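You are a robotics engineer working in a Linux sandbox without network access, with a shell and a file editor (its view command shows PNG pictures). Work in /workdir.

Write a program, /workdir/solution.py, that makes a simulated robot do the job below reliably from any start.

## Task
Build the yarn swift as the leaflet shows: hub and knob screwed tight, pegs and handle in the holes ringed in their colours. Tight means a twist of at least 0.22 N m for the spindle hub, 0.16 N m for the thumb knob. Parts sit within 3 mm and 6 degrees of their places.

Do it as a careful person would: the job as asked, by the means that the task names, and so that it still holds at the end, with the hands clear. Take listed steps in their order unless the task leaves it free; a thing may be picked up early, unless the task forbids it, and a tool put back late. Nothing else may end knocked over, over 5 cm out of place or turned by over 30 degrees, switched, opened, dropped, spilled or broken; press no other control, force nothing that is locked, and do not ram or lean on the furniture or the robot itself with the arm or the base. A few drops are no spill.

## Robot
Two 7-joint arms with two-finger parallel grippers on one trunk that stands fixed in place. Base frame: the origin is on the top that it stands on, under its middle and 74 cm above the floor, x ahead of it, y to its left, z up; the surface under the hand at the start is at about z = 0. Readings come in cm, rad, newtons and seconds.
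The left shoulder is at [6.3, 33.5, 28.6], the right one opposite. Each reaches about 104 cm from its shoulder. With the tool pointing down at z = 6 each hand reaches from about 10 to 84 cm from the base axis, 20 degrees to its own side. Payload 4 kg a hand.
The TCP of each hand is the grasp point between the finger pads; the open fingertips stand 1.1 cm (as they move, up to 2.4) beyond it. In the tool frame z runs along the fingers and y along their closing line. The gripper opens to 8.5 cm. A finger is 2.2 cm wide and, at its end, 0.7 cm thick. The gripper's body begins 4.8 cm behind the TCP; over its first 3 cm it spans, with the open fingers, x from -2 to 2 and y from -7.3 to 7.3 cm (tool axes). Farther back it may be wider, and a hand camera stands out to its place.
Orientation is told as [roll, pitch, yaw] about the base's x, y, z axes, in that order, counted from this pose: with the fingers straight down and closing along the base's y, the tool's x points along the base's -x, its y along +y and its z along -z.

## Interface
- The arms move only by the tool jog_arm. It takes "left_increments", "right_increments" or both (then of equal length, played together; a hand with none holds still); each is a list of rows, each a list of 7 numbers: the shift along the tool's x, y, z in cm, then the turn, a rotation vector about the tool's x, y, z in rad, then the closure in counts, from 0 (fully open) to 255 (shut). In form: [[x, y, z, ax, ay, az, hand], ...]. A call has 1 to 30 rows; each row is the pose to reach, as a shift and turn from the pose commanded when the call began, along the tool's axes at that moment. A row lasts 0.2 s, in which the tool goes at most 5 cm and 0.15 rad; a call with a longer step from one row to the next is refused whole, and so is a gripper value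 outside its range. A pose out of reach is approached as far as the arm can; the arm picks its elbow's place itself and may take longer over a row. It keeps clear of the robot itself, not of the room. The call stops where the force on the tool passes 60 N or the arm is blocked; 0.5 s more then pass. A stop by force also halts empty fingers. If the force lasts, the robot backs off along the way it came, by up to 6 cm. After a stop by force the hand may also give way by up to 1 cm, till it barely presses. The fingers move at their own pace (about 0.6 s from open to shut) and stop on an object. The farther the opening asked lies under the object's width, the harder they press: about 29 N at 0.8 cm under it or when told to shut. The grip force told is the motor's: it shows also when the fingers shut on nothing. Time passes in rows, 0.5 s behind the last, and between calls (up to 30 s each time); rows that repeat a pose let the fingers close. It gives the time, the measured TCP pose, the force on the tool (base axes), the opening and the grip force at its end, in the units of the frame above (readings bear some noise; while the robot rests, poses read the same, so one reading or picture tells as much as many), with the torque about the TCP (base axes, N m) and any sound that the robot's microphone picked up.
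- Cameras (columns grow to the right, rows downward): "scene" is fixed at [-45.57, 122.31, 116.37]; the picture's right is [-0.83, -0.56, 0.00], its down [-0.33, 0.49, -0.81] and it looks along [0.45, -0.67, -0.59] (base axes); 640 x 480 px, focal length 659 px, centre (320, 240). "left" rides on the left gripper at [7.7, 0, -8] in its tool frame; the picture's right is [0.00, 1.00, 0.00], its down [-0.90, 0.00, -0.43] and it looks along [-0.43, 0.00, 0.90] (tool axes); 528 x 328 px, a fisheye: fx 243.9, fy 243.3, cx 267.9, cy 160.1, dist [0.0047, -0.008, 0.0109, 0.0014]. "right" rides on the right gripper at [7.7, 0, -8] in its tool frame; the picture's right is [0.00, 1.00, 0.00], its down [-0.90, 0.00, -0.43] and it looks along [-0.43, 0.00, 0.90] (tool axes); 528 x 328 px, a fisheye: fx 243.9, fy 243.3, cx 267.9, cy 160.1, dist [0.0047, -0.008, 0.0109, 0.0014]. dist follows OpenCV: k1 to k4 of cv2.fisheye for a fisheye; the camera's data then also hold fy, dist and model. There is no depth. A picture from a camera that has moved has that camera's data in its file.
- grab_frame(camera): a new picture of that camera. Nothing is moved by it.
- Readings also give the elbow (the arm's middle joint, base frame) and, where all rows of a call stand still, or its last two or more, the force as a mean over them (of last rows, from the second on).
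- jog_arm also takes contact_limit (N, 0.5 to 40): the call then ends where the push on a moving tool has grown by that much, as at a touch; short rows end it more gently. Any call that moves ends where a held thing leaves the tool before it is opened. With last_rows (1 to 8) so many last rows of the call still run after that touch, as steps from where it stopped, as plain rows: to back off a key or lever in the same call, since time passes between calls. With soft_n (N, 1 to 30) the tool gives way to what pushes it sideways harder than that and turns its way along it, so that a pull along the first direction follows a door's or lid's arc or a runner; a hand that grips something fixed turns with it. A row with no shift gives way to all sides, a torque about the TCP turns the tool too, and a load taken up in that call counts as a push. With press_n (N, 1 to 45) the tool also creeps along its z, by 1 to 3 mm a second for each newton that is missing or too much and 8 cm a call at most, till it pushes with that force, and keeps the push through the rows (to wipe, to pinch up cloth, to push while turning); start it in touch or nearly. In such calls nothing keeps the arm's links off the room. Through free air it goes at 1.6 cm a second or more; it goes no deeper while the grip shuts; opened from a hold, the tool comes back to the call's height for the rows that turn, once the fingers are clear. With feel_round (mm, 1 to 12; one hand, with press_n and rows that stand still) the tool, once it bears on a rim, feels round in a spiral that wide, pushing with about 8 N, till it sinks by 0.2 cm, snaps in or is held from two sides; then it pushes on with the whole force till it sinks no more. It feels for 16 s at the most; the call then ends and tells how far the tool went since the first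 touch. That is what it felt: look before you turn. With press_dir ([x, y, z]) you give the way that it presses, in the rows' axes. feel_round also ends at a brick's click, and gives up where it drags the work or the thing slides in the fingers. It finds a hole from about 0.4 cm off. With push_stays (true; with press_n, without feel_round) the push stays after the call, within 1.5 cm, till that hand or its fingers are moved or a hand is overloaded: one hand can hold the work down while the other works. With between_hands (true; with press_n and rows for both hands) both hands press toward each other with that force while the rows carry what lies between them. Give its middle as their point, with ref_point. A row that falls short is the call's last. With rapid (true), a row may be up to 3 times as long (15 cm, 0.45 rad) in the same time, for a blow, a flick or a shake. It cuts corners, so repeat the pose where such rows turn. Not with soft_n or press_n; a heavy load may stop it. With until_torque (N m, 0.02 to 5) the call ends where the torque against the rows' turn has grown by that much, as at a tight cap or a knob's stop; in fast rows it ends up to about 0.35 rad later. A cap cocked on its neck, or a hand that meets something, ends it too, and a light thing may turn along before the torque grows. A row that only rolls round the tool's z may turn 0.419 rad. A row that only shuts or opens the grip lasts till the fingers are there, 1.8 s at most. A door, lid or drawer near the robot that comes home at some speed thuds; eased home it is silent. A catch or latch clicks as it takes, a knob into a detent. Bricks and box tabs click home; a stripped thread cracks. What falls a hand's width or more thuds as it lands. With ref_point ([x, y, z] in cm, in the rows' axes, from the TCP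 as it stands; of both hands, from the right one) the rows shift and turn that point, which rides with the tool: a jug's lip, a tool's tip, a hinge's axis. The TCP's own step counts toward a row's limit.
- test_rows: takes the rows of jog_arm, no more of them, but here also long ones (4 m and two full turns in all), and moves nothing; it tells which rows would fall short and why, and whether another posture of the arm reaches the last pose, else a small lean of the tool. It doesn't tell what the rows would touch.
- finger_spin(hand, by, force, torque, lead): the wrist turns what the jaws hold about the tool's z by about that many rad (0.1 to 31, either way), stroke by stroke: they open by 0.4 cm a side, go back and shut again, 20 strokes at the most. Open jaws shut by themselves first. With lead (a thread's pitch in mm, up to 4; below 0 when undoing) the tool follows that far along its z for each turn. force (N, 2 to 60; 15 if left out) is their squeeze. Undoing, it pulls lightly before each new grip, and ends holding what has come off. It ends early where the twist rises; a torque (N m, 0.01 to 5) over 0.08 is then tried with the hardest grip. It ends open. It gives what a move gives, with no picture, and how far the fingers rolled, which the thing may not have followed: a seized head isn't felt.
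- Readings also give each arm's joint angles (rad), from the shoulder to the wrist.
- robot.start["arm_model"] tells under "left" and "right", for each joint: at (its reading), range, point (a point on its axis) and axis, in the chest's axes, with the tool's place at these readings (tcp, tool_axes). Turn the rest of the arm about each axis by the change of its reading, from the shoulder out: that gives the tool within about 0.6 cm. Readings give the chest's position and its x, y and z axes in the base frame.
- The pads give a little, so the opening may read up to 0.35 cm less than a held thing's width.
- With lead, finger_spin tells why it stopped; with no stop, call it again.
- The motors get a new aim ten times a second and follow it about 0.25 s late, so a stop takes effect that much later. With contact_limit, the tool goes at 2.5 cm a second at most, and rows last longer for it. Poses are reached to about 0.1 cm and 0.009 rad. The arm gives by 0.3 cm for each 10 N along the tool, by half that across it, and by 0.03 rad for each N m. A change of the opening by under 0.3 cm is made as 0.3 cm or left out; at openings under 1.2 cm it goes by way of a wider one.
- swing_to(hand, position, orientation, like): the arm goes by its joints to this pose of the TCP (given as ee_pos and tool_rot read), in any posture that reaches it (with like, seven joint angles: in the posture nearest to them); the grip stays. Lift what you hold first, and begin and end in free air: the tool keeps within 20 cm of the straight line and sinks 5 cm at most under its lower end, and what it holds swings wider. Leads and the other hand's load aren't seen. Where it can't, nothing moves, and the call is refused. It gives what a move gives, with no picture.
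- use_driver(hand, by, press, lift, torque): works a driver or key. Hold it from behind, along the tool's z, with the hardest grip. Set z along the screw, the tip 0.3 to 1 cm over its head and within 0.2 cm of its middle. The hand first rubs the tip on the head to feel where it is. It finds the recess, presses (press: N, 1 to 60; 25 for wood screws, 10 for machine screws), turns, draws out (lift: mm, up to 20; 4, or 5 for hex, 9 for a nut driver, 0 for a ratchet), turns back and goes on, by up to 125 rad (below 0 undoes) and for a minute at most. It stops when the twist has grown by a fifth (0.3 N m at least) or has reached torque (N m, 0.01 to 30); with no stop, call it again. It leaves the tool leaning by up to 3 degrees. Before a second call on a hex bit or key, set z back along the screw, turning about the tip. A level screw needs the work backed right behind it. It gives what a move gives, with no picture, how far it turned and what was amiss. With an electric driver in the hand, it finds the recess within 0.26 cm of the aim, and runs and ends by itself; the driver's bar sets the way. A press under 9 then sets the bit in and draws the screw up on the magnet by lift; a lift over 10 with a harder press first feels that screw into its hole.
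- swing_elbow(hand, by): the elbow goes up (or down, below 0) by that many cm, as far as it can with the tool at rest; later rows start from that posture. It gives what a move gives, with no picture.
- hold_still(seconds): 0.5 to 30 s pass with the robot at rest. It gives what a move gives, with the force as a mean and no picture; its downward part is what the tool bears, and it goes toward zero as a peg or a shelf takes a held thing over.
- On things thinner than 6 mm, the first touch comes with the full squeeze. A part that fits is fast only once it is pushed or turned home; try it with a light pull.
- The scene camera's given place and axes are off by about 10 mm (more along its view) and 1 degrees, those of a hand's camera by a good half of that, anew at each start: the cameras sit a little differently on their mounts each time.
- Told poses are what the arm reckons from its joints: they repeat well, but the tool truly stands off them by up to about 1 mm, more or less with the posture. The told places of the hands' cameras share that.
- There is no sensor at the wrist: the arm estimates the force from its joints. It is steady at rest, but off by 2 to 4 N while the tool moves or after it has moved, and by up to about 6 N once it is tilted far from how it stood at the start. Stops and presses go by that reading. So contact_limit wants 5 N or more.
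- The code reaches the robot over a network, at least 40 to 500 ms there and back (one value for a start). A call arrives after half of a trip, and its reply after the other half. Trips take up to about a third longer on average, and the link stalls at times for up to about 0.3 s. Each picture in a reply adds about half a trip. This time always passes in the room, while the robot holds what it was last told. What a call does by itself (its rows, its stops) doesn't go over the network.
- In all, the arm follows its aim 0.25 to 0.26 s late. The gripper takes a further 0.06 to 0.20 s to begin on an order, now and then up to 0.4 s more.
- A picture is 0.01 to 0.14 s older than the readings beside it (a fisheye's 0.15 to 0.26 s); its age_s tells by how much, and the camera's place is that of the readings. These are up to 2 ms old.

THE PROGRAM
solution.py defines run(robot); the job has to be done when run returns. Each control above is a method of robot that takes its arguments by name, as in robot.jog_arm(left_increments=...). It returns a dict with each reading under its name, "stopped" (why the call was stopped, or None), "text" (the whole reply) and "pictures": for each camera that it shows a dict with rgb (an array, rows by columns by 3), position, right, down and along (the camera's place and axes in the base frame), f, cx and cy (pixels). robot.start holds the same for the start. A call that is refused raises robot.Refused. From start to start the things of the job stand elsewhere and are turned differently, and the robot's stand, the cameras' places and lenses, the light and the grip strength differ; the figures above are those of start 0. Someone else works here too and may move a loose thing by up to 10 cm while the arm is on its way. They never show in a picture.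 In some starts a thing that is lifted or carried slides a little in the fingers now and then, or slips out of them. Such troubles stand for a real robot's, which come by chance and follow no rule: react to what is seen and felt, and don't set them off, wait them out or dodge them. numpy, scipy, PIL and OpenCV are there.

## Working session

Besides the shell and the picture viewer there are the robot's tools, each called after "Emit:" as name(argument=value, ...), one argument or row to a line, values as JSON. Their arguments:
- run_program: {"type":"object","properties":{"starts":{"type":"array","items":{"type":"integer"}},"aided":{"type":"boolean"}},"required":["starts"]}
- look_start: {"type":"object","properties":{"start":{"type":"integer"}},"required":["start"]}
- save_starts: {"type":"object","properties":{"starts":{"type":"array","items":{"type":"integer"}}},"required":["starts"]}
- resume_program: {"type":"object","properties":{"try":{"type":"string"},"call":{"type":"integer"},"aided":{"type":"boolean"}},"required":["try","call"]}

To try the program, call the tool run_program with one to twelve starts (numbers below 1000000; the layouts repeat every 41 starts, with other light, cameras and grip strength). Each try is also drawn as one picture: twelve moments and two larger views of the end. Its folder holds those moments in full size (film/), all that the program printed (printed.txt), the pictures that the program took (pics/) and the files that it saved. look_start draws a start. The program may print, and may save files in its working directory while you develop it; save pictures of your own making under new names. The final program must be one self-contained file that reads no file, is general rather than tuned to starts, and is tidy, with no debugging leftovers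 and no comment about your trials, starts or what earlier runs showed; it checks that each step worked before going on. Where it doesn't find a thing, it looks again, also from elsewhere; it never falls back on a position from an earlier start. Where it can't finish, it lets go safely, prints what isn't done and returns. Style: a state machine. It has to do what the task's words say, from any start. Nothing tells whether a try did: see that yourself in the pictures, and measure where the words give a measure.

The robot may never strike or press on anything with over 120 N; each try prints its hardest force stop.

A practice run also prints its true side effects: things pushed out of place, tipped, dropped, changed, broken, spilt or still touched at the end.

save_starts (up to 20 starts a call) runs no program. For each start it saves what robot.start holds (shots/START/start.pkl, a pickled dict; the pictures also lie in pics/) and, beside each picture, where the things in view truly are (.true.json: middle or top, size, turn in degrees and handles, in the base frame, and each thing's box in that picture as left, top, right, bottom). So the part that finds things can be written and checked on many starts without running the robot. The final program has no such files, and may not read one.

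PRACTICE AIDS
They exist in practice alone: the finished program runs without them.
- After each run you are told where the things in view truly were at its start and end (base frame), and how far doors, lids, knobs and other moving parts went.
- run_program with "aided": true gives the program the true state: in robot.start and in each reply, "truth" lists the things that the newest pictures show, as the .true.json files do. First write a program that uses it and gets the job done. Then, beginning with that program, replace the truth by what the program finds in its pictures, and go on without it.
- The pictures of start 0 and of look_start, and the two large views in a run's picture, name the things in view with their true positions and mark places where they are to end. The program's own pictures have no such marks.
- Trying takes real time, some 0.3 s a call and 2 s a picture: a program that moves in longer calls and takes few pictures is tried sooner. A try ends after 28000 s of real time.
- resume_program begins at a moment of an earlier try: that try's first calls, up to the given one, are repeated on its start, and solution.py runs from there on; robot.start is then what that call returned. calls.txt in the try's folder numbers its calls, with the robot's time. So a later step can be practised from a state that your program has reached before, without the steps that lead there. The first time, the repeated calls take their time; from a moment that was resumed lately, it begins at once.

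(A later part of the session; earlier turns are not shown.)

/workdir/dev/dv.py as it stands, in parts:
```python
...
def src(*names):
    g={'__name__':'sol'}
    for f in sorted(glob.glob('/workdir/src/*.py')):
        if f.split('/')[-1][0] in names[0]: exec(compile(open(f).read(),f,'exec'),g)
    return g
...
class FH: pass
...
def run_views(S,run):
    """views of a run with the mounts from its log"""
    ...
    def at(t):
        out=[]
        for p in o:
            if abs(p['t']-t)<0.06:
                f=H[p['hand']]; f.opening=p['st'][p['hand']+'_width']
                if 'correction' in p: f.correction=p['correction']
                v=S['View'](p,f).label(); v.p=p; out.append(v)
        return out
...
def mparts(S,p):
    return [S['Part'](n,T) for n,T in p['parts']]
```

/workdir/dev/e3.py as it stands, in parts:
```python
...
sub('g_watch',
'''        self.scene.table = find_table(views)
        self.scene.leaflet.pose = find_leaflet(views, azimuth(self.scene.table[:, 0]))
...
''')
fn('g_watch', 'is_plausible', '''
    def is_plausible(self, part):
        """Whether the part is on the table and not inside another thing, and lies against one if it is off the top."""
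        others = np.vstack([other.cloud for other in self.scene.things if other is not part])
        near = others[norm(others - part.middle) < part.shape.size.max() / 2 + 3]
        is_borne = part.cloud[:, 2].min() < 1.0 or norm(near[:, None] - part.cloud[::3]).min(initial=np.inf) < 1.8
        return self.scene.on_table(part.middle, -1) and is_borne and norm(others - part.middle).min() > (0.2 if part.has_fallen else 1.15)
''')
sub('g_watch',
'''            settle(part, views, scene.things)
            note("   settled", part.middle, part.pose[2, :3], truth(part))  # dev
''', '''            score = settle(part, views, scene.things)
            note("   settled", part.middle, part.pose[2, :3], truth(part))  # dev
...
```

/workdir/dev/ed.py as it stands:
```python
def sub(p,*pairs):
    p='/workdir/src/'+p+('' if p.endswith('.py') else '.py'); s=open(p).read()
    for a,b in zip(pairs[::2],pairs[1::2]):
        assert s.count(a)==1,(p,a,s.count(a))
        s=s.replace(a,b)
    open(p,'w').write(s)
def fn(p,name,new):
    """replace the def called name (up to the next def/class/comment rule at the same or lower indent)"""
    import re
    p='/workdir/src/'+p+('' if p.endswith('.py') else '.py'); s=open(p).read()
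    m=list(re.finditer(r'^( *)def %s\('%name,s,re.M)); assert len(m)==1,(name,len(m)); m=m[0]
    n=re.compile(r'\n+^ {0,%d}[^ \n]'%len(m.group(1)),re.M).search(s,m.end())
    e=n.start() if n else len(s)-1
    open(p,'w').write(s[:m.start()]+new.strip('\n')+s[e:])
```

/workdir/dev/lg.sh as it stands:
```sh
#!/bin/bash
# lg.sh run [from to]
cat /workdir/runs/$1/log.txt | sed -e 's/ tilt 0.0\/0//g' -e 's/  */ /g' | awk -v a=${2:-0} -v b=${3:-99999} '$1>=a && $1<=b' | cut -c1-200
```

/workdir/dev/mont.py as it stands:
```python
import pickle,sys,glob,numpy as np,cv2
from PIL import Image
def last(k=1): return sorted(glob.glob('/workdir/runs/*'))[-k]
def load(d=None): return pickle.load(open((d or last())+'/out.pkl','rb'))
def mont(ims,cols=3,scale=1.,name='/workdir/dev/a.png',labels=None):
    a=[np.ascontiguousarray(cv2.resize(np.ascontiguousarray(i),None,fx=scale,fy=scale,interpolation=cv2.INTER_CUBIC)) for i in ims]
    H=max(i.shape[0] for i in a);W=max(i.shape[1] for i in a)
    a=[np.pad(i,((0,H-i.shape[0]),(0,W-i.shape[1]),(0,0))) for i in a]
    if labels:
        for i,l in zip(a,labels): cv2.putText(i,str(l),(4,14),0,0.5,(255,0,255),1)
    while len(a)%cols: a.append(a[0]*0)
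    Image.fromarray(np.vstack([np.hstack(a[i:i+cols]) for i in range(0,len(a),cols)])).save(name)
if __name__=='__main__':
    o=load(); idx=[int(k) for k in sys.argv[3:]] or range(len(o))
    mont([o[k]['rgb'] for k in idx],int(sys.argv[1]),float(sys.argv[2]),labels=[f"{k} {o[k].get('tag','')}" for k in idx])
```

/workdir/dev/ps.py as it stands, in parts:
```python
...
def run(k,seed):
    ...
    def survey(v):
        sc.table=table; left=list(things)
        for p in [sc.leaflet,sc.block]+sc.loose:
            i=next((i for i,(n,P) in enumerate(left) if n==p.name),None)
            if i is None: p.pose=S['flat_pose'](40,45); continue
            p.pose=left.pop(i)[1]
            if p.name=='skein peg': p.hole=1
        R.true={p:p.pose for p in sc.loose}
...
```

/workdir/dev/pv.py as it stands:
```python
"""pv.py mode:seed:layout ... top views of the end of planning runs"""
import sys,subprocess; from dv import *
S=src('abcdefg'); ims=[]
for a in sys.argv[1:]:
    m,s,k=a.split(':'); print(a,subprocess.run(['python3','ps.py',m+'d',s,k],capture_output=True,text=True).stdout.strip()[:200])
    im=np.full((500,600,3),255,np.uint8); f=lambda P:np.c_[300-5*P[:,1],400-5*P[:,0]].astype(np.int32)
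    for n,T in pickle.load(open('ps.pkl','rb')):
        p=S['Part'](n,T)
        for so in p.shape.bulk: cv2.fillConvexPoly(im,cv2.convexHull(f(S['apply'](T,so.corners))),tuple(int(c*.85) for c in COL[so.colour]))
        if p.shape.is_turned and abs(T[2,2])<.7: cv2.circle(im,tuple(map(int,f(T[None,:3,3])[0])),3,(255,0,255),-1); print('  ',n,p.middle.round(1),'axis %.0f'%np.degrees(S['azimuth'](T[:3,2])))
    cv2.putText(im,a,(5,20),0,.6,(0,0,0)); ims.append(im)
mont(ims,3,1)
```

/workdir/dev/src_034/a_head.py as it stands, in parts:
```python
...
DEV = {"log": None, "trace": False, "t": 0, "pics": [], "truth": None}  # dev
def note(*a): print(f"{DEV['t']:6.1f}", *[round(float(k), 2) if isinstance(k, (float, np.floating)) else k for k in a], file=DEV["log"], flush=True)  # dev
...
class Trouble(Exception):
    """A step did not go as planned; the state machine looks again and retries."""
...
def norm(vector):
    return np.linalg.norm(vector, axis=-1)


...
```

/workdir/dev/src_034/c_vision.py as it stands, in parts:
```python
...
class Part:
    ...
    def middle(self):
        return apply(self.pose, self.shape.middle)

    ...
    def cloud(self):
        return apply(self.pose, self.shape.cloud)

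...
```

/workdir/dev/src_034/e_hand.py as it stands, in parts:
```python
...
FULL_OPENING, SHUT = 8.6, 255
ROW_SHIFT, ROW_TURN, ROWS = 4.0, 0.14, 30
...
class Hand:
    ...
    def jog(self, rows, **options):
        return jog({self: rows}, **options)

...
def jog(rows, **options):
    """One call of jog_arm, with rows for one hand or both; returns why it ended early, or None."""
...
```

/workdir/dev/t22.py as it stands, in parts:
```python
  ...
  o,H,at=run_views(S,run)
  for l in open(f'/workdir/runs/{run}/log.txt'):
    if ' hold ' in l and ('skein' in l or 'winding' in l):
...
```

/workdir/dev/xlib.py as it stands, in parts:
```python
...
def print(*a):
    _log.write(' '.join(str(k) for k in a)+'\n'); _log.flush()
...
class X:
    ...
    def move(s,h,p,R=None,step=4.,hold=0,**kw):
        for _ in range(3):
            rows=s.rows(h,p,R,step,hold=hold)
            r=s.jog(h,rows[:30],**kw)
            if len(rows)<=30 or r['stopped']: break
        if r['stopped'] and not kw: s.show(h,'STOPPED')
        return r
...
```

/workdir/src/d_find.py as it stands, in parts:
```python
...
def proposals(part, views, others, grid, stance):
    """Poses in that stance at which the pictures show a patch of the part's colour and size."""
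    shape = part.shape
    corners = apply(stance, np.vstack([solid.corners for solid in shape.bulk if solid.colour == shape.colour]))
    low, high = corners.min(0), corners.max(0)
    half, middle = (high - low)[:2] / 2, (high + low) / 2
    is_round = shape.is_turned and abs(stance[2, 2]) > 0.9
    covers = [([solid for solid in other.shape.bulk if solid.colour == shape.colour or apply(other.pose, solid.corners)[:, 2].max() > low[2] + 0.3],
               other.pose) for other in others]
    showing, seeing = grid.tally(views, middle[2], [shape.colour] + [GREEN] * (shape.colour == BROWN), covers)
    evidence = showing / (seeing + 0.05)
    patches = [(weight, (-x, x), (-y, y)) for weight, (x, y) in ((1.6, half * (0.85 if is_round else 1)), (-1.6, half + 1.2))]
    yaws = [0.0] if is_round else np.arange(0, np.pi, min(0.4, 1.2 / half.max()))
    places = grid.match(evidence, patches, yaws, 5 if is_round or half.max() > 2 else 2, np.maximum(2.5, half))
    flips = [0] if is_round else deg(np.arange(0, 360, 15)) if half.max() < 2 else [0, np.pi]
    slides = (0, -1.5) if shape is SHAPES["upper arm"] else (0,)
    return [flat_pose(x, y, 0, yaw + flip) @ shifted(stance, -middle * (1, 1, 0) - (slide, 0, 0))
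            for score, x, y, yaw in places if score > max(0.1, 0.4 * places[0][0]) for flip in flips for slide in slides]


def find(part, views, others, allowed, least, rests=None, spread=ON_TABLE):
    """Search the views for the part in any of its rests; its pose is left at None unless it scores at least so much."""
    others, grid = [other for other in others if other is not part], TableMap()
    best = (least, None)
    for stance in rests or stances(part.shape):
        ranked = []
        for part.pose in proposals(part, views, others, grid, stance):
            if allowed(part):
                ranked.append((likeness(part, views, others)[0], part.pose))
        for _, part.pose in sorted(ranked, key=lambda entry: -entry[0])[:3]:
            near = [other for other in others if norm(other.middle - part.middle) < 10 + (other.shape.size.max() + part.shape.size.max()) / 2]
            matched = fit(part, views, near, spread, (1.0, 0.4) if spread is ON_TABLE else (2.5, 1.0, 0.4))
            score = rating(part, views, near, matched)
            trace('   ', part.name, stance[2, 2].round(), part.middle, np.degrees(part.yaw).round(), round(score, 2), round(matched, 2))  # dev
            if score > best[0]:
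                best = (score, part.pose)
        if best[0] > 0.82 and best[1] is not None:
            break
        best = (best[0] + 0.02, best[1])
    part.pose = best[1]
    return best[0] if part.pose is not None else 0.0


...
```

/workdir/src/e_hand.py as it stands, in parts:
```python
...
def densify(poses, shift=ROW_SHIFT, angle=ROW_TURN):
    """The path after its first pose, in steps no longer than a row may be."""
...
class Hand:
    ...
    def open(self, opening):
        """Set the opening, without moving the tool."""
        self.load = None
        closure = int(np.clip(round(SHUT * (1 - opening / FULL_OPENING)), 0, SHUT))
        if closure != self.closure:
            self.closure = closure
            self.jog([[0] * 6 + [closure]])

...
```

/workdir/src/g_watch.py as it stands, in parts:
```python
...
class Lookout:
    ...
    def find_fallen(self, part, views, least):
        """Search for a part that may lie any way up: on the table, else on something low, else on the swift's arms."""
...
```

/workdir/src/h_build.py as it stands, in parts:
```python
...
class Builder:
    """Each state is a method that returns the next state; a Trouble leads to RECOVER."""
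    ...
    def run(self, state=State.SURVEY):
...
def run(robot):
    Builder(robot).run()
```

```bash
cd /workdir/dev; cat > t26.py <<'EOF'
"""replay first find_fallen events: t26.py run[:t] ..."""
from dv import *
import io
S=src('abcdefg')
class Sc:
    on_table=S['Scene'].on_table
    @property
    def things(s): return [p for p in s.all if p.pose is not None]
for a in sys.argv[1:]:
    run,*ts=a.split(':'); o,H,at=run_views(S,run)
    log=open(f'/workdir/runs/{run}/log.txt').read()
    ev=re.findall(r'([\d.]+) find fallen (.*?) 0 ',log)
    ev=[e for e in ev if e[0] in ts] if ts else ev[:3]
    for t,name in ev:
        t=float(t); ps=[p for p in o if p['t']<=t+.06][-3:]; ps=[p for p in ps if p['t']>t-25]
        V=[at(p['t'])[-1] for p in ps]
        sc=Sc(); sc.all=mparts(S,ps[-1]); L=[p for p in sc.all if p.name=='leaflet'][0].pose
        sc.table=S['find_table'](S and [v for tt in sorted({p['t'] for p in o[:6]}) for v in at(tt)]) if 'resume' not in run and o[0]['t']<20 else S['flat_pose'](L[0,3]-30.5,L[1,3])
        sc.built=[0]*len(re.findall('BUILT',log[:log.index(f'{t:.1f} find fallen')])) if o[0]['t']<20 else [0]*6
        part=S['Part'](name); part.last_seen=np.zeros(3); sc.all.append(part)
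        LOG=S['DEV']['log']=io.StringIO(); S['DEV']['truth']=ps[-1]['truth']; t0=time.time()
        S['Lookout'](sc).find_fallen(part,V,0.6)
        old=[l for l in log.split('\n') if l.strip().startswith(f'{t:.1f}') and 'settled' in l]
        print(run,t,name,'%.0fs'%(time.time()-t0),re.findall(r'fallen \D+ ([\d.]+ [\d.]+)',LOG.getvalue()),None if part.pose is None else (part.middle.round(1),S['truth'](part)),'| was',old[0].split('] [',1)[1][-70:] if old else None,flush=True)
        if ts: print(LOG.getvalue())
EOF
export OMP_NUM_THREADS=1; (python3 t26.py 034_start65:660.9:708.8:752.3 034_start{43,46,49,54,59,61} 033_start{48,53,60,69,70} > o1.txt 2>&1 &  python3 t26.py 032_start{22,24,25,26,27,6} 030_start{10,2} 029_start{1,14,19,23,5,7,9} > o2.txt 2>&1; wait); cat o1.txt o2.txt | sed 's/  */ /g' | cut -c1-260
```

```text
034_start65 660.9 bearing ring 1s ['0 0.0', '2.4 0.0', '8.7 0.0'] None | was -0. 0. 1.] [bearing [-37.46 13.09 -5.7 ] tilt 0.0/0]
 0.0 find fallen bearing ring 0 0.0 False 
 0.0 find fallen bearing ring 2.4 0.0 False 
 0.0 find fallen bearing ring 8.7 0.0 False 

034_start65 708.8 bearing ring 1s ['0 0.0', '2.4 0.0', '8.7 0.0'] None | was -1. -0.01 0. ] [bearing [ 5.12 55.56 -7.56] tilt 90.0/0]
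 0.0 find fallen bearing ring 0 0.0 False 
 0.0 find fallen bearing ring 2.4 0.0 False 
 0.0 find fallen bearing ring 8.7 0.0 False 

034_start65 752.3 bearing ring 1s ['0 0.0', '2.4 0.0', '8.7 0.0'] None | was None
 0.0 find fallen bearing ring 0 0.0 False 
 0.0 find fallen bearing ring 2.4 0.0 False 
 0.0 find fallen bearing ring 8.7 0.0 False 

034_start43 117.3 studded foot bar 3s ['0 0.76', '2.4 0.0'] (array([ 37.3, -16.5, 2.1]), '[studded [-0.14 -0.08 -0.05] y-0.5 tilt 0.0/0]') | was 0. 0. 1.] [studded [-0.1 0.11 -0.05] y0.5 tilt 0.0/0]
034_start46 148.8 spindle hub 1s ['0 0.67', '2.4 0.0'] (array([16.2, 16. , 1.8]), '[spindle [ 0.09 0.59 -0.03] tilt 90.0/90]') | was -1. -0. 0.] [spindle [-0.09 0.1 -0.03] tilt 90.0/90]
034_start49 102.1 studded foot bar 2s ['0 0.0', '2.4 0.0'] None | was 0. 0. 1.] [studded [ 0.03 -0.06 -0.05] y0.4 tilt 0.0/0]
034_start54 195.7 cross foot bar 1s ['0 0.84'] (array([48.3, 60.9, 1.1]), '[cross [-0.08 0.07 -0.26] y0.4 tilt 0.7/0]') | was 0. 0. 1.] [cross [-0.08 -0.04 -0.05] y0.5 tilt 0.0/0]
034_start59 194.1 cross foot bar 2s ['0 0.0', '2.4 0.0'] None | was 0. 0. 1.] [cross [ 0.06 0.08 -0.05] y-0.4 tilt 0.0/0]
034_start61 153.3 cross foot bar 3s ['0 0.0', '2.4 0.79'] (array([20.6, -9.3, 3.9]), '[cross [-14.88 7.28 2.53] y-9.0 tilt 21.4/0]') | was 0. 0. 1.] [cross [ 0.02 0.07 -0.05] y-0.4 tilt 0.0/0]
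033_start48 116.8 lower arm 3s ['0 0.0', '2.4 0.0'] None | was 0. 0. 1.] [lower [ 0.05 -0.12 -0. ] y-0.3 tilt 0.0/0]
033_start53 200.9 spindle hub 1s ['0 0.67', '2.4 0.0'] (array([46.7, 49. , 4. ]), '[spindle [ 0.23 -0.1 0. ] tilt 0.0/0]') | was 0. 0. 1.] [spindle [0.1 0.1 0. ] tilt 0.0/0]
033_start60 617.8 thumb knob 1s ['0 0.84'] (array([ 32.9, -33.5, 1.1]), '[thumb [-0.01 -0.06 -0.05] tilt 0.0/0]') | was 0. 0. 1.] [thumb [ 0.01 0.06 -0.05] tilt 0.0/0]
033_start69 154.7 lower arm 3s ['0 0.81', '2.4 0.0'] (array([32.2, 38.6, 1.1]), '[lower [-0.33 -0.21 0. ] y0.0 tilt 0.0/0]') | was 0. 0. 1.] [lower [-0.1 -0.14 -0. ] y0.2 tilt 0.0/0]
033_start70 182.2 spindle hub 1s ['0 0.71', '2.4 0.0'] (array([37.1, 39.7, 2.3]), '[spindle [-0.02 0.19 0.52] tilt 80.5/90]') | was -1. 0. 0.] [spindle [ 0.03 -0.02 -0.03] tilt 90.0/90]
032_start22 232.7 winding handle 0s ['0 0.0', '2.4 0.0'] None | was 0. 0. 1.] [winding [-0.02 0.06 -0.05] tilt 0.0/0]
032_start24 1244.1 skein peg 1s ['0 0.0', '2.4 0.0', '8.7 0.83'] None | was -1. 0. 0.01] [skein [ 0.08 0.12 -0.12] tilt 89.4/88]
032_start25 94.8 studded foot bar 2s ['0 0.81', '2.4 0.0'] (array([20.6, 16.6, 2. ]), '[studded [-0.04 -0.08 -0.06] y0.1 tilt 6.2/0]') | was 0. 0. 1.] [studded [-0.1 -0. -0.05] y-0.3 tilt 0.0/0]
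032_start25 575.6 lower arm 4s ['0 0.71', '2.4 0.0'] (array([33.9, 26.5, 2.2]), '[lower [-0.59 -0.23 1.13] y0.4 tilt 3.4/0]') | was 0. 0. 1.] [lower [0.18 0.02 0. ] y0.3 tilt 0.0/0]
032_start25 607.9 lower arm 4s ['0 0.66', '2.4 0.0'] (array([34.3, 27. , 1.1]), '[lower [-0.16 0.3 -0. ] y0.1 tilt 0.0/0]') | was 0. 0. 1.] [lower [0.15 0.05 0. ] y-0.4 tilt 0.0/0]
032_start26 585.6 upper arm 3s ['0 0.82'] (array([50.7, 0.2, 1.9]), '[upper [-0.07 -0.03 0.76] y0.4 tilt 0.4/0]') | was 0. 0. 1.] [upper [-0.13 -0.08 0. ] y0.2 tilt 0.0/0]
032_start27 631.5 bearing ring 2s ['0 0.0', '2.4 0.0', '8.7 0.0'] None | was 0. 0. 1.] [bearing [ 0.02 -0.08 -0. ] tilt 0.0/0]
032_start6 992.3 winding handle 1s ['0 0.82', '2.4 0.0', '8.7 0.0'] (array([ 44.8, -14.8, 2.6]), '[winding [ 0.06 -0.11 -0.05] tilt 0.0/0]') | was 0. 0. 1.] [winding [ 0.03 0.02 -0.05] tilt 0.0/0]
030_start10 883.0 skein peg 1s ['0 0.69', '2.4 0.0', '8.7 0.83'] (array([13. , -6.1, 11.8]), '[skein [-0.35 0.4 -0.29] tilt 5.1/0]') | was -1. -0. 0.] [skein [-0.06 -0.1 0.07] tilt 90.0/88]
030_start2 631.5 bearing ring 1s ['0 0.0', '2.4 0.0', '8.7 0.0'] None | was 0. 0. 1.] [bearing [-0.19 -0.07 -0. ] tilt 0.0/0]
029_start1 119.2 studded foot bar 2s ['0 0.78', '2.4 0.0'] (array([20.1, 14.6, 1.8]), '[studded [-4.43 23.75 -0.3 ] y-2.4 tilt 90.0/0]') | was 0. 0. 1.] [studded [ 0.02 -0.01 -0.05] y0.6 tilt 0.0/0]
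029_start1 473.7 bearing ring 1s ['0 0.75', '2.4 0.0'] (array([18.7, 17.1, 0.4]), '[bearing [ 0.09 -1.55 0. ] tilt 0.0/0]') | was 0. 0. 1.] [bearing [-0.22 0.25 0. ] tilt 0.0/0]
029_start1 528.9 lower arm 3s ['0 0.0', '2.4 0.73'] (array([35.2, 20.7, 3.2]), '[lower [ 1.03 -0.63 2.11] y-0.1 tilt 5.5/0]') | was 0. 0. 1.] [lower [-0.11 0.03 -0. ] y0.6 tilt 0.0/0]
029_start14 463.0 lower arm 1s ['0 0.83'] (array([34.7, 20.9, 1.1]), '[lower [ 0.23 -0.2 -0. ] y0.5 tilt 0.0/0]') | was 0. 0. 1.] [lower [0.08 0.03 0. ] y0.5 tilt 0.0/0]
029_start14 1059.4 winding handle 1s ['0 0.81', '2.4 0.0', '8.7 0.0'] (array([ 33.7, -35.5, 1.1]), '[winding [ 0.47 0.44 -0.02] tilt 90.0/90]') | was -1. 0. 0.03] [winding [ 0.11 -0.51 0.12] tilt 88.5/90]
029_start14 1075.5 winding handle 1s ['0 0.0', '2.4 0.0', '8.7 0.0'] None | was -1. -0. 0.] [winding [ 0.08 -0.06 -0.02] tilt 90.0/90]
029_start19 96.1 studded foot bar 2s ['0 0.0', '2.4 0.0'] None | was 0. 0. 1.] [studded [-0.12 0.12 -0.05] y-0.4 tilt 0.0/0]
029_start23 183.5 spindle hub 1s ['0 0.71', '2.4 0.0'] (array([43.7, 1.8, 4. ]), '[spindle [-0.1 -0.24 -0. ] tilt 0.0/0]') | was 0. 0. 1.] [spindle [ 0.09 0. -0. ] tilt 0.0/0]
029_start5 1225.2 winding handle 1s ['0 0.0', '2.4 0.0', '8.7 0.79'] (array([25.6, 28.2, 11. ]), '[winding [-0.17 -0.23 -0.32] tilt 2.7/0]') | was -0. 0.02 1. ] [winding [-0.07 -0.05 0.03] tilt 1.3/0]
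029_start5 1269.4 winding handle 1s ['0 0.0', '2.4 0.0', '8.7 0.0'] None | was -1. 0.01 0.03] [winding [ 0.37 -0.14 -0.21] tilt 88.4/90]
029_start5 1552.2 winding handle 1s ['0 0.0', '2.4 0.0', '8.7 0.0'] None | was -1. -0. 0.] [winding [ 0.04 -0.1 -0.02] tilt 90.0/90]
029_start7 658.9 bearing ring 1s ['0 0.75', '2.4 0.0', '8.7 0.0'] (array([21.3, 24.8, 0.4]), '[bearing [ 0.15 0.02 -0. ] tilt 0.0/0]') | was 0. 0. 1.] [bearing [-0.05 0.16 -0. ] tilt 0.0/0]
029_start9 506.4 upper arm 7s ['0 0.0', '2.4 0.0', '8.7 0.0'] None | was 0. 0. 1.] [upper [ 0. 0.08 -0. ] y-0.1 tilt 0.0/0]
```

```bash
cd /workdir/dev; sed -i "s#glob.glob('/workdir/src/\*.py')#glob.glob(__import__('os').environ.get('SRC','/workdir/src')+'/*.py')#" dv.py; export OMP_NUM_THREADS=1; SRC=/workdir/dev/src_034 python3 t26.py 034_start{49,59,46} 2>&1 | cut -c1-250; python3 - <<'EOF'
from dv import *
S=src('abcdefg'); o,H,at=run_views(S,'034_start49')
print([(round(p['t'],1),p['hand']) for p in o if 70<p['t']<110]); print(H['left'].correction[:3,3],o[20]['correction'][:3,3],o[20]['hand'])
EOF
../dev/lg.sh 034_start49 80 104
```

```text
034_start49 102.1 studded foot bar 2s ['0 0.0', '2.4 0.0'] None | was 0. 0. 1.] [studded [ 0.03 -0.06 -0.05] y0.4 tilt 0.0/0]
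034_start59 194.1 cross foot bar 3s ['0 0.0', '2.4 0.7'] (array([11.4, -7.8,  3.2]), '[cross [-0.08 -0.33  1.79] y-0.5 tilt 12.7/0]') | was 0. 0. 1.] [cross [ 0.06  0.08 -0.05] y-0.4 tilt 0.0/0]
034_start46 148.8 spindle hub 1s ['0 0.67', '2.4 0.0'] (array([16.2, 16. ,  1.8]), '[spindle [ 0.09  0.59 -0.03]  tilt 90.0/90]') | was -1. -0.  0.] [spindle [-0.09  0.1  -0.03]  tilt 90.0/90]
[(71.4, 'right'), (83.2, 'right'), (91.7, 'right'), (96.0, 'right'), (102.1, 'right')]
[-0.4  -0.05 -1.2 ] [ 0.51  0.7  -0.42] right
 83.2 confirm studded foot bar matched 0.08 like 0.24 sight 0.74 moved [-0.61 0.44] [studded [-0.16 -5.19 -0.05] y-8.4]
 83.2 TROUBLE PICK the studded foot bar isn't where it was 
 83.2 RECOVER studded foot bar
 86.7 SEARCH studded foot bar
 100.3 elbow right [ 0.92 0.73 -0.76 1.26 0.5 1.33 1.22] [ 1.15 0.64 -0.28 1.27 0.18 1.26 1.45] 1.8
 102.1 find fallen studded foot bar 0 0.99 [19.53 26.34 2.05] [studded [ 0.03 -0.06 -0.05] y0.4]
 102.1 settle studded foot bar [0.99, 0.42, 0.41, 0.44, 0.95, -0.04, -0.11, -0.08]
 102.1 settled [19.53 26.34 2.05] [0. 0. 1.] [studded [ 0.03 -0.06 -0.05] y0.4]
 102.1 CHOOSE_SITE studded foot bar
 102.1 site 23.0 13.5 10.0 cost 4.38 
 102.1 PLAN studded foot bar
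 102.1 saved, call 59 real 152.25
 102.1 try studded foot bar right 0.4 from [ 1.36 57.5 2.79 2.85 0. 0. ] to [ 1.28 47.85 2.79 2.03 0. 0. ] open 5.4 True True
 102.1 PICK studded foot bar
```

```bash
cd /workdir/dev; python3 - <<'EOF'
s=open('t26.py').read()
s=s.replace("        V=[at(p['t'])[-1] for p in ps]\n","")
s=s.replace("        sc.built=","        V=[at(p['t'])[-1] for p in ps]\n        sc.built=")
open('t26.py','w').write(s)
EOF
export OMP_NUM_THREADS=1; (python3 t26.py 034_start65:660.9:708.8:752.3 034_start{43,46,49,54,59,61} 033_start{48,53,60,69,70} > o1.txt 2>&1 &  python3 t26.py 032_start{22,24,25,26,27,6} 030_start{10,2} 029_start{1,14,19,23,5,7,9} > o2.txt 2>&1; wait); cat o1.txt o2.txt | sed -e 's/  */ /g' -e 's/ tilt 0.0\/0//g' -e 's/array//' -e 's/| was.*\] \[.* \[/| was [/' | cut -c1-200
```

```text
034_start65 660.9 bearing ring 1s ['0 0.0', '2.4 0.0', '8.7 0.9'] (([33.8, 29.1, 9.1]), '[bearing [ 0.02 -0.01 -0.02] tilt 2.2/0]') | was [-37.46 13.09 -5.7 ]]
 0.0 find fallen bearing ring 0 0.0 False 
 0.0 find fallen bearing ring 2.4 0.0 False 
 0.0 find fallen bearing ring 8.7 0.9 [33.82 29.09 9.08] [bearing [ 0.02 -0.01 -0.02] tilt 1.2/0]
 0.0 settle bearing ring [0.0, 0.91]
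 0.0 settled [33.82 29.09 9.08] [-0.04 0.01 1. ] [bearing [ 0.02 -0.01 -0.02] tilt 2.2/0]

034_start65 708.8 bearing ring 1s ['0 0.0', '2.4 0.0', '8.7 0.88'] (([33.8, 29.1, 9.1]), '[bearing [ 0.03 -0.01 -0.02] tilt 1.7/0]') | was [ 5.12 55.56 -7.56] tilt 90.0/0]
 0.0 find fallen bearing ring 0 0.0 False 
 0.0 find fallen bearing ring 2.4 0.0 False 
 0.0 find fallen bearing ring 8.7 0.88 [33.83 29.09 9.07] [bearing [ 0.03 -0.01 -0.03] tilt 0.9/0]
 0.0 settle bearing ring [0.0, 0.89]
 0.0 settled [33.83 29.09 9.08] [-0.01 -0.03 1. ] [bearing [ 0.03 -0.01 -0.02] tilt 1.7/0]

034_start65 752.3 bearing ring 1s ['0 0.0', '2.4 0.0', '8.7 0.86'] (([33.9, 29.1, 9.1]), '[bearing [ 0.06 -0.01 -0.01] tilt 1.4/0]') | was None
 0.0 find fallen bearing ring 0 0.0 False 
 0.0 find fallen bearing ring 2.4 0.0 False 
 0.0 find fallen bearing ring 8.7 0.86 [33.85 29.09 9.08] [bearing [ 0.05 -0.01 -0.02] tilt 0.7/0]
 0.0 settle bearing ring [0.0, 0.87]
 0.0 settled [33.86 29.09 9.09] [-0.02 -0.01 1. ] [bearing [ 0.06 -0.01 -0.01] tilt 1.4/0]

034_start43 117.3 studded foot bar 1s ['0 0.98'] (([ 37.3, -16.3, 2. ]), '[studded [-0.1 0.11 -0.05] y0.5]') | was [-0.1 0.11 -0.05] y0.5]
034_start46 148.8 spindle hub 1s ['0 0.9'] (([16. , 15.5, 1.8]), '[spindle [-0.09 0.1 -0.03] tilt 90.0/90]') | was [-0.09 0.1 -0.03] tilt 90.0/90]
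034_start49 102.1 studded foot bar 1s ['0 0.99'] (([19.5, 26.3, 2. ]), '[studded [ 0.03 -0.06 -0.05] y0.4]') | was [ 0.03 -0.06 -0.05] y0.4]
034_start54 195.7 cross foot bar 1s ['0 0.86'] (([48.3, 60.8, 1.4]), '[cross [-0.08 -0.04 -0.05] y0.5]') | was [-0.08 -0.04 -0.05] y0.5]
034_start59 194.1 cross foot bar 1s ['0 0.98'] (([11.6, -7.4, 1.4]), '[cross [ 0.06 0.08 -0.05] y-0.4]') | was [ 0.06 0.08 -0.05] y-0.4]
034_start61 153.3 cross foot bar 1s ['0 1.0'] (([ 35.5, -16.5, 1.3]), '[cross [ 0.02 0.07 -0.05] y-0.4]') | was [ 0.02 0.07 -0.05] y-0.4]
033_start48 116.8 lower arm 1s ['0 0.97'] (([21. , 25. , 1.1]), '[lower [ 0.05 -0.12 0. ] y-0.3]') | was [ 0.05 -0.12 -0. ] y-0.3]
033_start53 200.9 spindle hub 0s ['0 0.83'] (([46.6, 49.2, 4. ]), '[spindle [0.1 0.1 0. ]]') | was [0.1 0.1 0. ]]
033_start60 617.8 thumb knob 0s ['0 0.87'] (([ 32.9, -33.3, 1.2]), '[thumb [ 0.01 0.06 -0.05]]') | was [ 0.01 0.06 -0.05]]
033_start69 154.7 lower arm 1s ['0 0.96'] (([32.4, 38.7, 1.1]), '[lower [-0.1 -0.14 0. ] y0.2]') | was [-0.1 -0.14 -0. ] y0.2]
033_start70 182.2 spindle hub 1s ['0 0.91'] (([37.1, 39.5, 1.8]), '[spindle [ 0.03 -0.02 -0.03] tilt 90.0/90]') | was [ 0.03 -0.02 -0.03] tilt 90.0/90]
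032_start22 232.7 winding handle 0s ['0 0.88'] (([ 43.5, -25.7, 2.6]), '[winding [-0.02 0.06 -0.05]]') | was [-0.02 0.06 -0.05]]
032_start24 1244.1 skein peg 1s ['0 0.77', '2.4 0.0', '8.7 0.84'] (([27.6, 15.9, 11.8]), '[skein [ 0.28 0.08 -0.27] tilt 4.6/0]') | was [ 0.08 0.12 -0.12] tilt 89.4/88]
032_start25 94.8 studded foot bar 1s ['0 0.98'] (([20.5, 16.7, 2.1]), '[studded [-0.1 -0. -0.05] y-0.3]') | was [-0.1 -0. -0.05] y-0.3]
032_start25 575.6 lower arm 1s ['0 0.95'] (([34.7, 26.7, 1.1]), '[lower [0.18 0.02 0. ] y0.3]') | was [0.18 0.02 0. ] y0.3]
032_start25 607.9 lower arm 1s ['0 0.9'] (([34.6, 26.8, 1.1]), '[lower [0.15 0.05 0. ] y-0.4]') | was [0.15 0.05 0. ] y-0.4]
032_start26 585.6 upper arm 2s ['0 0.99'] (([50.7, 0.1, 1.1]), '[upper [-0.13 -0.08 0. ] y0.2]') | was [-0.13 -0.08 0. ] y0.2]
032_start27 631.5 bearing ring 0s ['0 1.0'] (([50.5, 30.4, 0.4]), '[bearing [ 0.02 -0.08 -0. ]]') | was [ 0.02 -0.08 -0. ]]
032_start6 992.3 winding handle 0s ['0 0.9'] (([ 44.7, -14.7, 2.6]), '[winding [ 0.03 0.02 -0.05]]') | was [ 0.03 0.02 -0.05]]
030_start10 883.0 skein peg 1s ['0 0.8', '2.4 0.0', '8.7 0.0'] (([30.7, 12.7, 0.9]), '[skein [-0.06 -0.1 0.07] tilt 90.0/88]') | was [-0.06 -0.1 0.07] tilt 90.0/88]
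030_start2 631.5 bearing ring 0s ['0 0.89'] (([ 8.5, 16. , 0.4]), '[bearing [-0.19 -0.07 -0. ]]') | was [-0.19 -0.07 -0. ]]
029_start1 119.2 studded foot bar 1s ['0 0.96'] (([24.5, -9.2, 2. ]), '[studded [ 0.02 -0.01 -0.05] y0.6]') | was [ 0.02 -0.01 -0.05] y0.6]
029_start1 473.7 bearing ring 0s ['0 0.92'] (([18.4, 18.8, 0.4]), '[bearing [-0.19 0.21 -0. ]]') | was [-0.22 0.25 0. ]]
029_start1 528.9 lower arm 1s ['0 0.96'] (([34.1, 21.3, 1.1]), '[lower [-0.11 0.03 -0. ] y0.6]') | was [-0.11 0.03 -0. ] y0.6]
029_start14 463.0 lower arm 1s ['0 0.97'] (([34.6, 21.1, 1.1]), '[lower [0.08 0.03 0. ] y0.5]') | was [0.08 0.03 0. ] y0.5]
029_start14 1059.4 winding handle 1s ['0 0.81', '2.4 0.0', '8.7 0.0'] (([ 33.6, -37.3, 1.1]), '[winding [ 0.36 -1.35 -0.02] tilt 90.0/90]') | was [ 0.11 -0.51 0.12] tilt 88.5/90]
029_start14 1075.5 winding handle 0s ['0 0.84'] (([ 33.3, -36. , 1.1]), '[winding [ 0.08 -0.06 -0.02] tilt 90.0/90]') | was [ 0.08 -0.06 -0.02] tilt 90.0/90]
029_start19 96.1 studded foot bar 1s ['0 0.95'] (([23.5, 11.1, 2. ]), '[studded [-0.12 0.11 -0.05] y-0.4]') | was [-0.12 0.12 -0.05] y-0.4]
029_start23 183.5 spindle hub 1s ['0 0.83'] (([43.9, 2. , 4. ]), '[spindle [ 0.09 0. -0. ]]') | was [ 0.09 0. -0. ]]
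029_start5 1225.2 winding handle 1s ['0 0.0', '2.4 0.0', '8.7 0.84'] (([25.7, 28.4, 11.3]), '[winding [-0.08 -0.04 0.01] tilt 1.6/0]') | was [-0.07 -0.05 0.03] tilt 1.3/0]
029_start5 1269.4 winding handle 1s ['0 0.78', '2.4 0.0', '8.7 0.0'] (([13.3, 45.2, 1.1]), '[winding [ 0.05 -0.1 -0.02] tilt 90.0/90]') | was [ 0.37 -0.14 -0.21] tilt 88.4/90]
029_start5 1552.2 winding handle 0s ['0 0.89'] (([33.6, 50.2, 1.1]), '[winding [ 0.04 -0.1 -0.02] tilt 90.0/90]') | was [ 0.04 -0.1 -0.02] tilt 90.0/90]
029_start7 658.9 bearing ring 0s ['0 0.97'] (([21.1, 25. , 0.4]), '[bearing [-0.05 0.16 -0. ]]') | was [-0.05 0.16 -0. ]]
029_start9 506.4 upper arm 2s ['0 0.99'] (([ 36. , -37. , 1.1]), '[upper [-0. 0.08 -0. ] y-0.1]') | was [ 0. 0.08 -0. ] y-0.1]
```

```bash
cd /workdir/dev; python3 - <<'EOF'
from dv import *
o=load('/workdir/runs/032_start24'); p=[p for p in o if p['t']<=1244.2][-1]
print([(T[:3,3].round(1)) for n,T in p['parts'] if n=='skein peg'],[t['centre'] for t in p['truth'] if t['name']=='skein peg'])
EOF
../dev/lg.sh 032_start24 1244 1245
```

```text
[array([40.4, 37.1,  7.4]), array([27.3, 15.7,  7.4]), array([44.4, 19.8,  7.4])] [[40.4, 37.2, 12.1], [27.3, 15.8, 12.1], [44.5, 19.9, 12.1], [18.1, 41.8, 0.8]]
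1244.1 swift matched 0.92 like 0.94 [studded [ 0.09 0.02 -0.05] y-0.1] [lower [ 0.17 -0.01 -0. ] y0.4] [upper [ 0.13 -0.01 0. ] y0.3]
1244.1 sits skein peg [ 0. -0. 0.01] matched 0.03 like 0.07 1.35 [skein [ 5.2 -8.73 11.31] tilt 0.0/88]
1244.1 find fallen skein peg 0 0.77 [18.29 41.86 0.87] [skein [0.19 0.06 0.07] tilt 90.0/88]
1244.1 find fallen skein peg 2.4 0.0 False 
1244.1 find fallen skein peg 8.7 0.0 False 
1244.1 settle skein peg [0.73, 0.72, 0.78, 0.73]
1244.1 settled [18.18 41.92 0.68] [-1. 0. 0.01] [skein [ 0.08 0.12 -0.12] tilt 89.4/88]
1244.1 PLAN skein peg
1244.1 saved, call 564 real 1876.67
1244.1 try skein peg left 3.67 from [ 0.67 15.33 2.4 4.32 -0.8 0. ] to [-1.21 35.68 2.6 3.58 -0.79 0. ] open 3.15 True True
1244.1 PICK skein peg
```

```bash
cd /workdir/dev; cat > e4.py <<'EOF'
from ed import *
fn('g_watch', 'is_plausible', '''
    def is_plausible(self, part):
        """Whether the part is on the table, apart from all other things, and lies against one of them if it is off the top."""
        others = [other for other in self.scene.things if other is not part]
        points = np.vstack([other.cloud for other in others])
        near = points[norm(points - part.middle) < part.shape.size.max() / 2 + 3]
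        is_borne = part.cloud[:, 2].min() < 1.0 or norm(near[:, None] - part.cloud[::3]).min(initial=np.inf) < 1.8
        is_apart = (norm(near - part.middle).min(initial=np.inf) > (0.2 if part.has_fallen else 1.15)
                    and all(norm(other.middle - part.middle) > 1.3 for other in others if other.name == part.name))
        return self.scene.on_table(part.middle, -1) and is_borne and is_apart
''')
sub('d_find', "            if score > best[0]:\n", "            if score > best[0] and allowed(part):\n")
EOF
python3 e4.py; export OMP_NUM_THREADS=1; (python3 t26.py 034_start65:660.9 032_start24 030_start10 029_start5 > o1.txt 2>&1 & sh -c 'python3 ps.py n 1 2; python3 ps.py m 1 2; python3 ps.py vs 1 2;python3 ps.py vs 2 2;python3 ps.py mvs 3 2;python3 ps.py vs 4 2;python3 ps.py vs 5 2' > o2.txt 2>&1; wait); cat o1.txt o2.txt | sed -e 's/  */ /g' -e 's/ tilt 0.0\/0//g' -e 's/array//' -e 's/| was.*\] \[.* \[/| was [/' | cut -c1-250
```

```text
034_start65 660.9 bearing ring 1s ['0 0.0', '2.4 0.0', '8.7 0.9'] (([33.8, 29.1, 9.1]), '[bearing [ 0.02 -0.01 -0.02] tilt 2.2/0]') | was [-37.46 13.09 -5.7 ]]
 0.0 find fallen bearing ring 0 0.0 False 
 0.0 find fallen bearing ring 2.4 0.0 False 
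 0.0 find fallen bearing ring 8.7 0.9 [33.82 29.09 9.08] [bearing [ 0.02 -0.01 -0.02] tilt 1.2/0]
 0.0 settle bearing ring [0.0, 0.91]
 0.0 settled [33.82 29.09 9.08] [-0.04 0.01 1. ] [bearing [ 0.02 -0.01 -0.02] tilt 2.2/0]

032_start24 1244.1 skein peg 1s ['0 0.77', '2.4 0.0', '8.7 0.0'] (([18.2, 41.9, 0.7]), '[skein [ 0.07 0.12 -0.14] tilt 89.5/88]') | was [ 0.08 0.12 -0.12] tilt 89.4/88]
030_start10 883.0 skein peg 1s ['0 0.8', '2.4 0.0', '8.7 0.0'] (([30.7, 12.7, 0.9]), '[skein [-0.06 -0.1 0.07] tilt 90.0/88]') | was [-0.06 -0.1 0.07] tilt 90.0/88]
029_start5 1225.2 winding handle 1s ['0 0.0', '2.4 0.0', '8.7 0.84'] (([25.7, 28.4, 11.3]), '[winding [-0.08 -0.04 0.01] tilt 1.6/0]') | was [-0.07 -0.05 0.03] tilt 1.3/0]
029_start5 1269.4 winding handle 1s ['0 0.78', '2.4 0.0', '8.7 0.0'] (([13.3, 45.2, 1.1]), '[winding [ 0.05 -0.1 -0.02] tilt 90.0/90]') | was [ 0.37 -0.14 -0.21] tilt 88.4/90]
029_start5 1552.2 winding handle 0s ['0 0.89'] (([33.6, 50.2, 1.1]), '[winding [ 0.04 -0.1 -0.02] tilt 90.0/90]') | was [ 0.04 -0.1 -0.02] tilt 90.0/90]
2 OK 601s/13 spind> spind> 
2 OK 609s/14 spind> spind> 
2 OK 696s/14 spind> spind> DROPbeari1 MOVElower MOVEbeari DROPskein0 skein$6 
2 OK 666s/13 DROPstudd1 MOVEspind spind> DROPskein0 MOVEwindi 
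2 OK 703s/21 DROPstudd1 spind> MOVEbeari beari$7 DROPskein0 skein> 
2 OK 650s/11 spind> DROPupper1 DROPskein0 
2 OK 656s/12 spind> DROPspind0 spind> DROPbeari1 MOVEwindi 
```

```bash
cd /workdir/dev; sed -i 's/        sc.table=table; left=list(things)/        sc.table=table; left=list(things)\n        for h in b.hands: h.table=table/' ps.py; cat >> ../src/z_dev.py <<'EOF'
DROPS = 0
_carry, _insert = Builder.carry, Builder.insert
def drop_due(self, phase):
    if "drops" not in DEV:
        rng = DEV["rng"] = np.random.default_rng(int(abs(self.hands[0].correction[:3, 3]).sum() * 1e6))
        DEV["drops"] = {int(k): ("carry" if rng.random() < 0.7 or k == 0 else "insert") for k in rng.choice(13, DROPS, replace=False)}; note("DROPS", DEV["drops"])
    n = len(self.scene.built)
    return DEV["drops"].get(n) == phase and DEV["drops"].pop(n)
def drop(hand, rows, width):
    loose = int(SHUT * (1 - (width + 0.8) / FULL_OPENING)); note("INJECT", hand.load.name, len(rows))
    rows = rows[:-2] + [r[:6] + [loose] for r in rows[-2:] + rows[-1:] * 2] + [rows[-1]] * 4
    hand.jog(rows); hand.jog([[0] * 6 + [SHUT]])
    raise Trouble("injected drop didn't fall")
def carry(self):
    hand = self.hand
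    if self.fitting and drop_due(self, "carry"):
        def follow_(poses, shift=ROW_SHIFT, angle=ROW_TURN):
            del hand.follow
            poses = densify([hand.pose, *poses], shift, angle); poses = poses[:DEV["rng"].integers(2, len(poses) + 2)]
            while len(poses) > 22: hand.jog(hand.rows(poses[:20])); poses = poses[20:]
            drop(hand, hand.rows(poses), self.move.width)
        hand.follow = follow_
    try: return _carry(self)
    finally: hand.__dict__.pop("follow", None)
def insert(self):
    if drop_due(self, "insert"): drop(self.hand, self.hand.rows([self.hand.pose] * 2), self.move.width)
    return _insert(self)
Builder.carry, Builder.insert = carry, insert
EOF
export OMP_NUM_THREADS=1; (python3 pv.py mvs:1:21 mvs:2:8 vs:3:0 vs:3:16 mvs:4:1 mvs:4:2 > o1.txt 2>&1 & sh -c 'python3 ps.py n 1 2; python3 ps.py m 1 2; python3 ps.py vs 1 2;python3 ps.py vs 2 2;python3 ps.py mvs 3 2;python3 ps.py vs 4 2;python3 ps.py vs 5 2; python3 ps.py vs 6 2; python3 ps.py mvs 7 2' > o2.txt 2>&1; wait); cat o1.txt o2.txt | cut -c1-250
```

```text
mvs:1:21 21 BAD 666s/83 MOVEstudd DROPbeari1 MOVEthumb DROPskein0  {'PLAN: found no way to take the skein peg': 9, 'Not done: skein peg, winding handle': 1}
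   skein peg [23.1 -2.6  0.9] axis 148
mvs:2:8 8 BAD 704s/93 spind> MOVEbeari DROPbeari1 DROPskein0 TURN  {'PLAN: found no way to take the skein peg': 9, 'Not done: skein peg, winding handle': 1}
   skein peg [39.   6.3  0.9] axis -159
vs:3:0 0 BAD 828s/35 spind> DROPupper0 upper> TIP_ thumb> DROPskein0 skein> MOVEwindi {'TIP_:upper': 6} {'PLAN: found no way to take the winding handle': 9, 'Not done: winding handle': 1}
vs:3:16 16 BAD 767s/54 DROPstudd0 studd> TIP_ spind> MOVEupper MOVEwindi DROPwindi0 TURN {'TIP_:studd': 5} {'PLAN: found no way to take the winding handle': 8, 'Not done: winding handle': 1}
   winding handle [44.5  2.5  1.1] axis 138
mvs:4:1 1 BAD 770s/67 thumb> spind> DROPspind0 spind> MOVEupper DROPwindi0  {'PLAN: found no way to take the winding handle': 8, 'Not done: winding handle': 1}
   winding handle [30.7  3.4  1.1] axis -133
mvs:4:2 2 BAD 762s/59 spind> DROPupper1 DROPskein0 MOVEskein  {'PLAN: found no way to take the skein peg': 9, 'Not done: skein peg, winding handle': 1}
   skein peg [82.7 16.4  0.9] axis -86
2 OK  661s/12 spind> spind>  
2 OK  684s/14 spind> spind>  
2 OK  715s/14 spind> spind> DROPbeari1 MOVElower MOVEbeari DROPskein0 skein$6  
2 OK  767s/13 DROPstudd1 MOVEspind spind> DROPskein0 MOVEwindi  
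2 OK  763s/18 DROPstudd1 spind> MOVEbeari beari$8 DROPskein0 skein>  
2 OK  714s/11 spind> DROPupper1 DROPskein0  
2 OK  702s/12 spind> DROPspind0 spind> DROPbeari1 MOVEwindi  
2 OK  780s/20 MOVEspind spind> spind> DROPbeari1 MOVEthumb TURN DROPthumb1 TURN  
2 OK  812s/18 DROPstudd-1 studd> TIP_ studd> TIP_ spind> MOVEbeari DROPthumb1  
```

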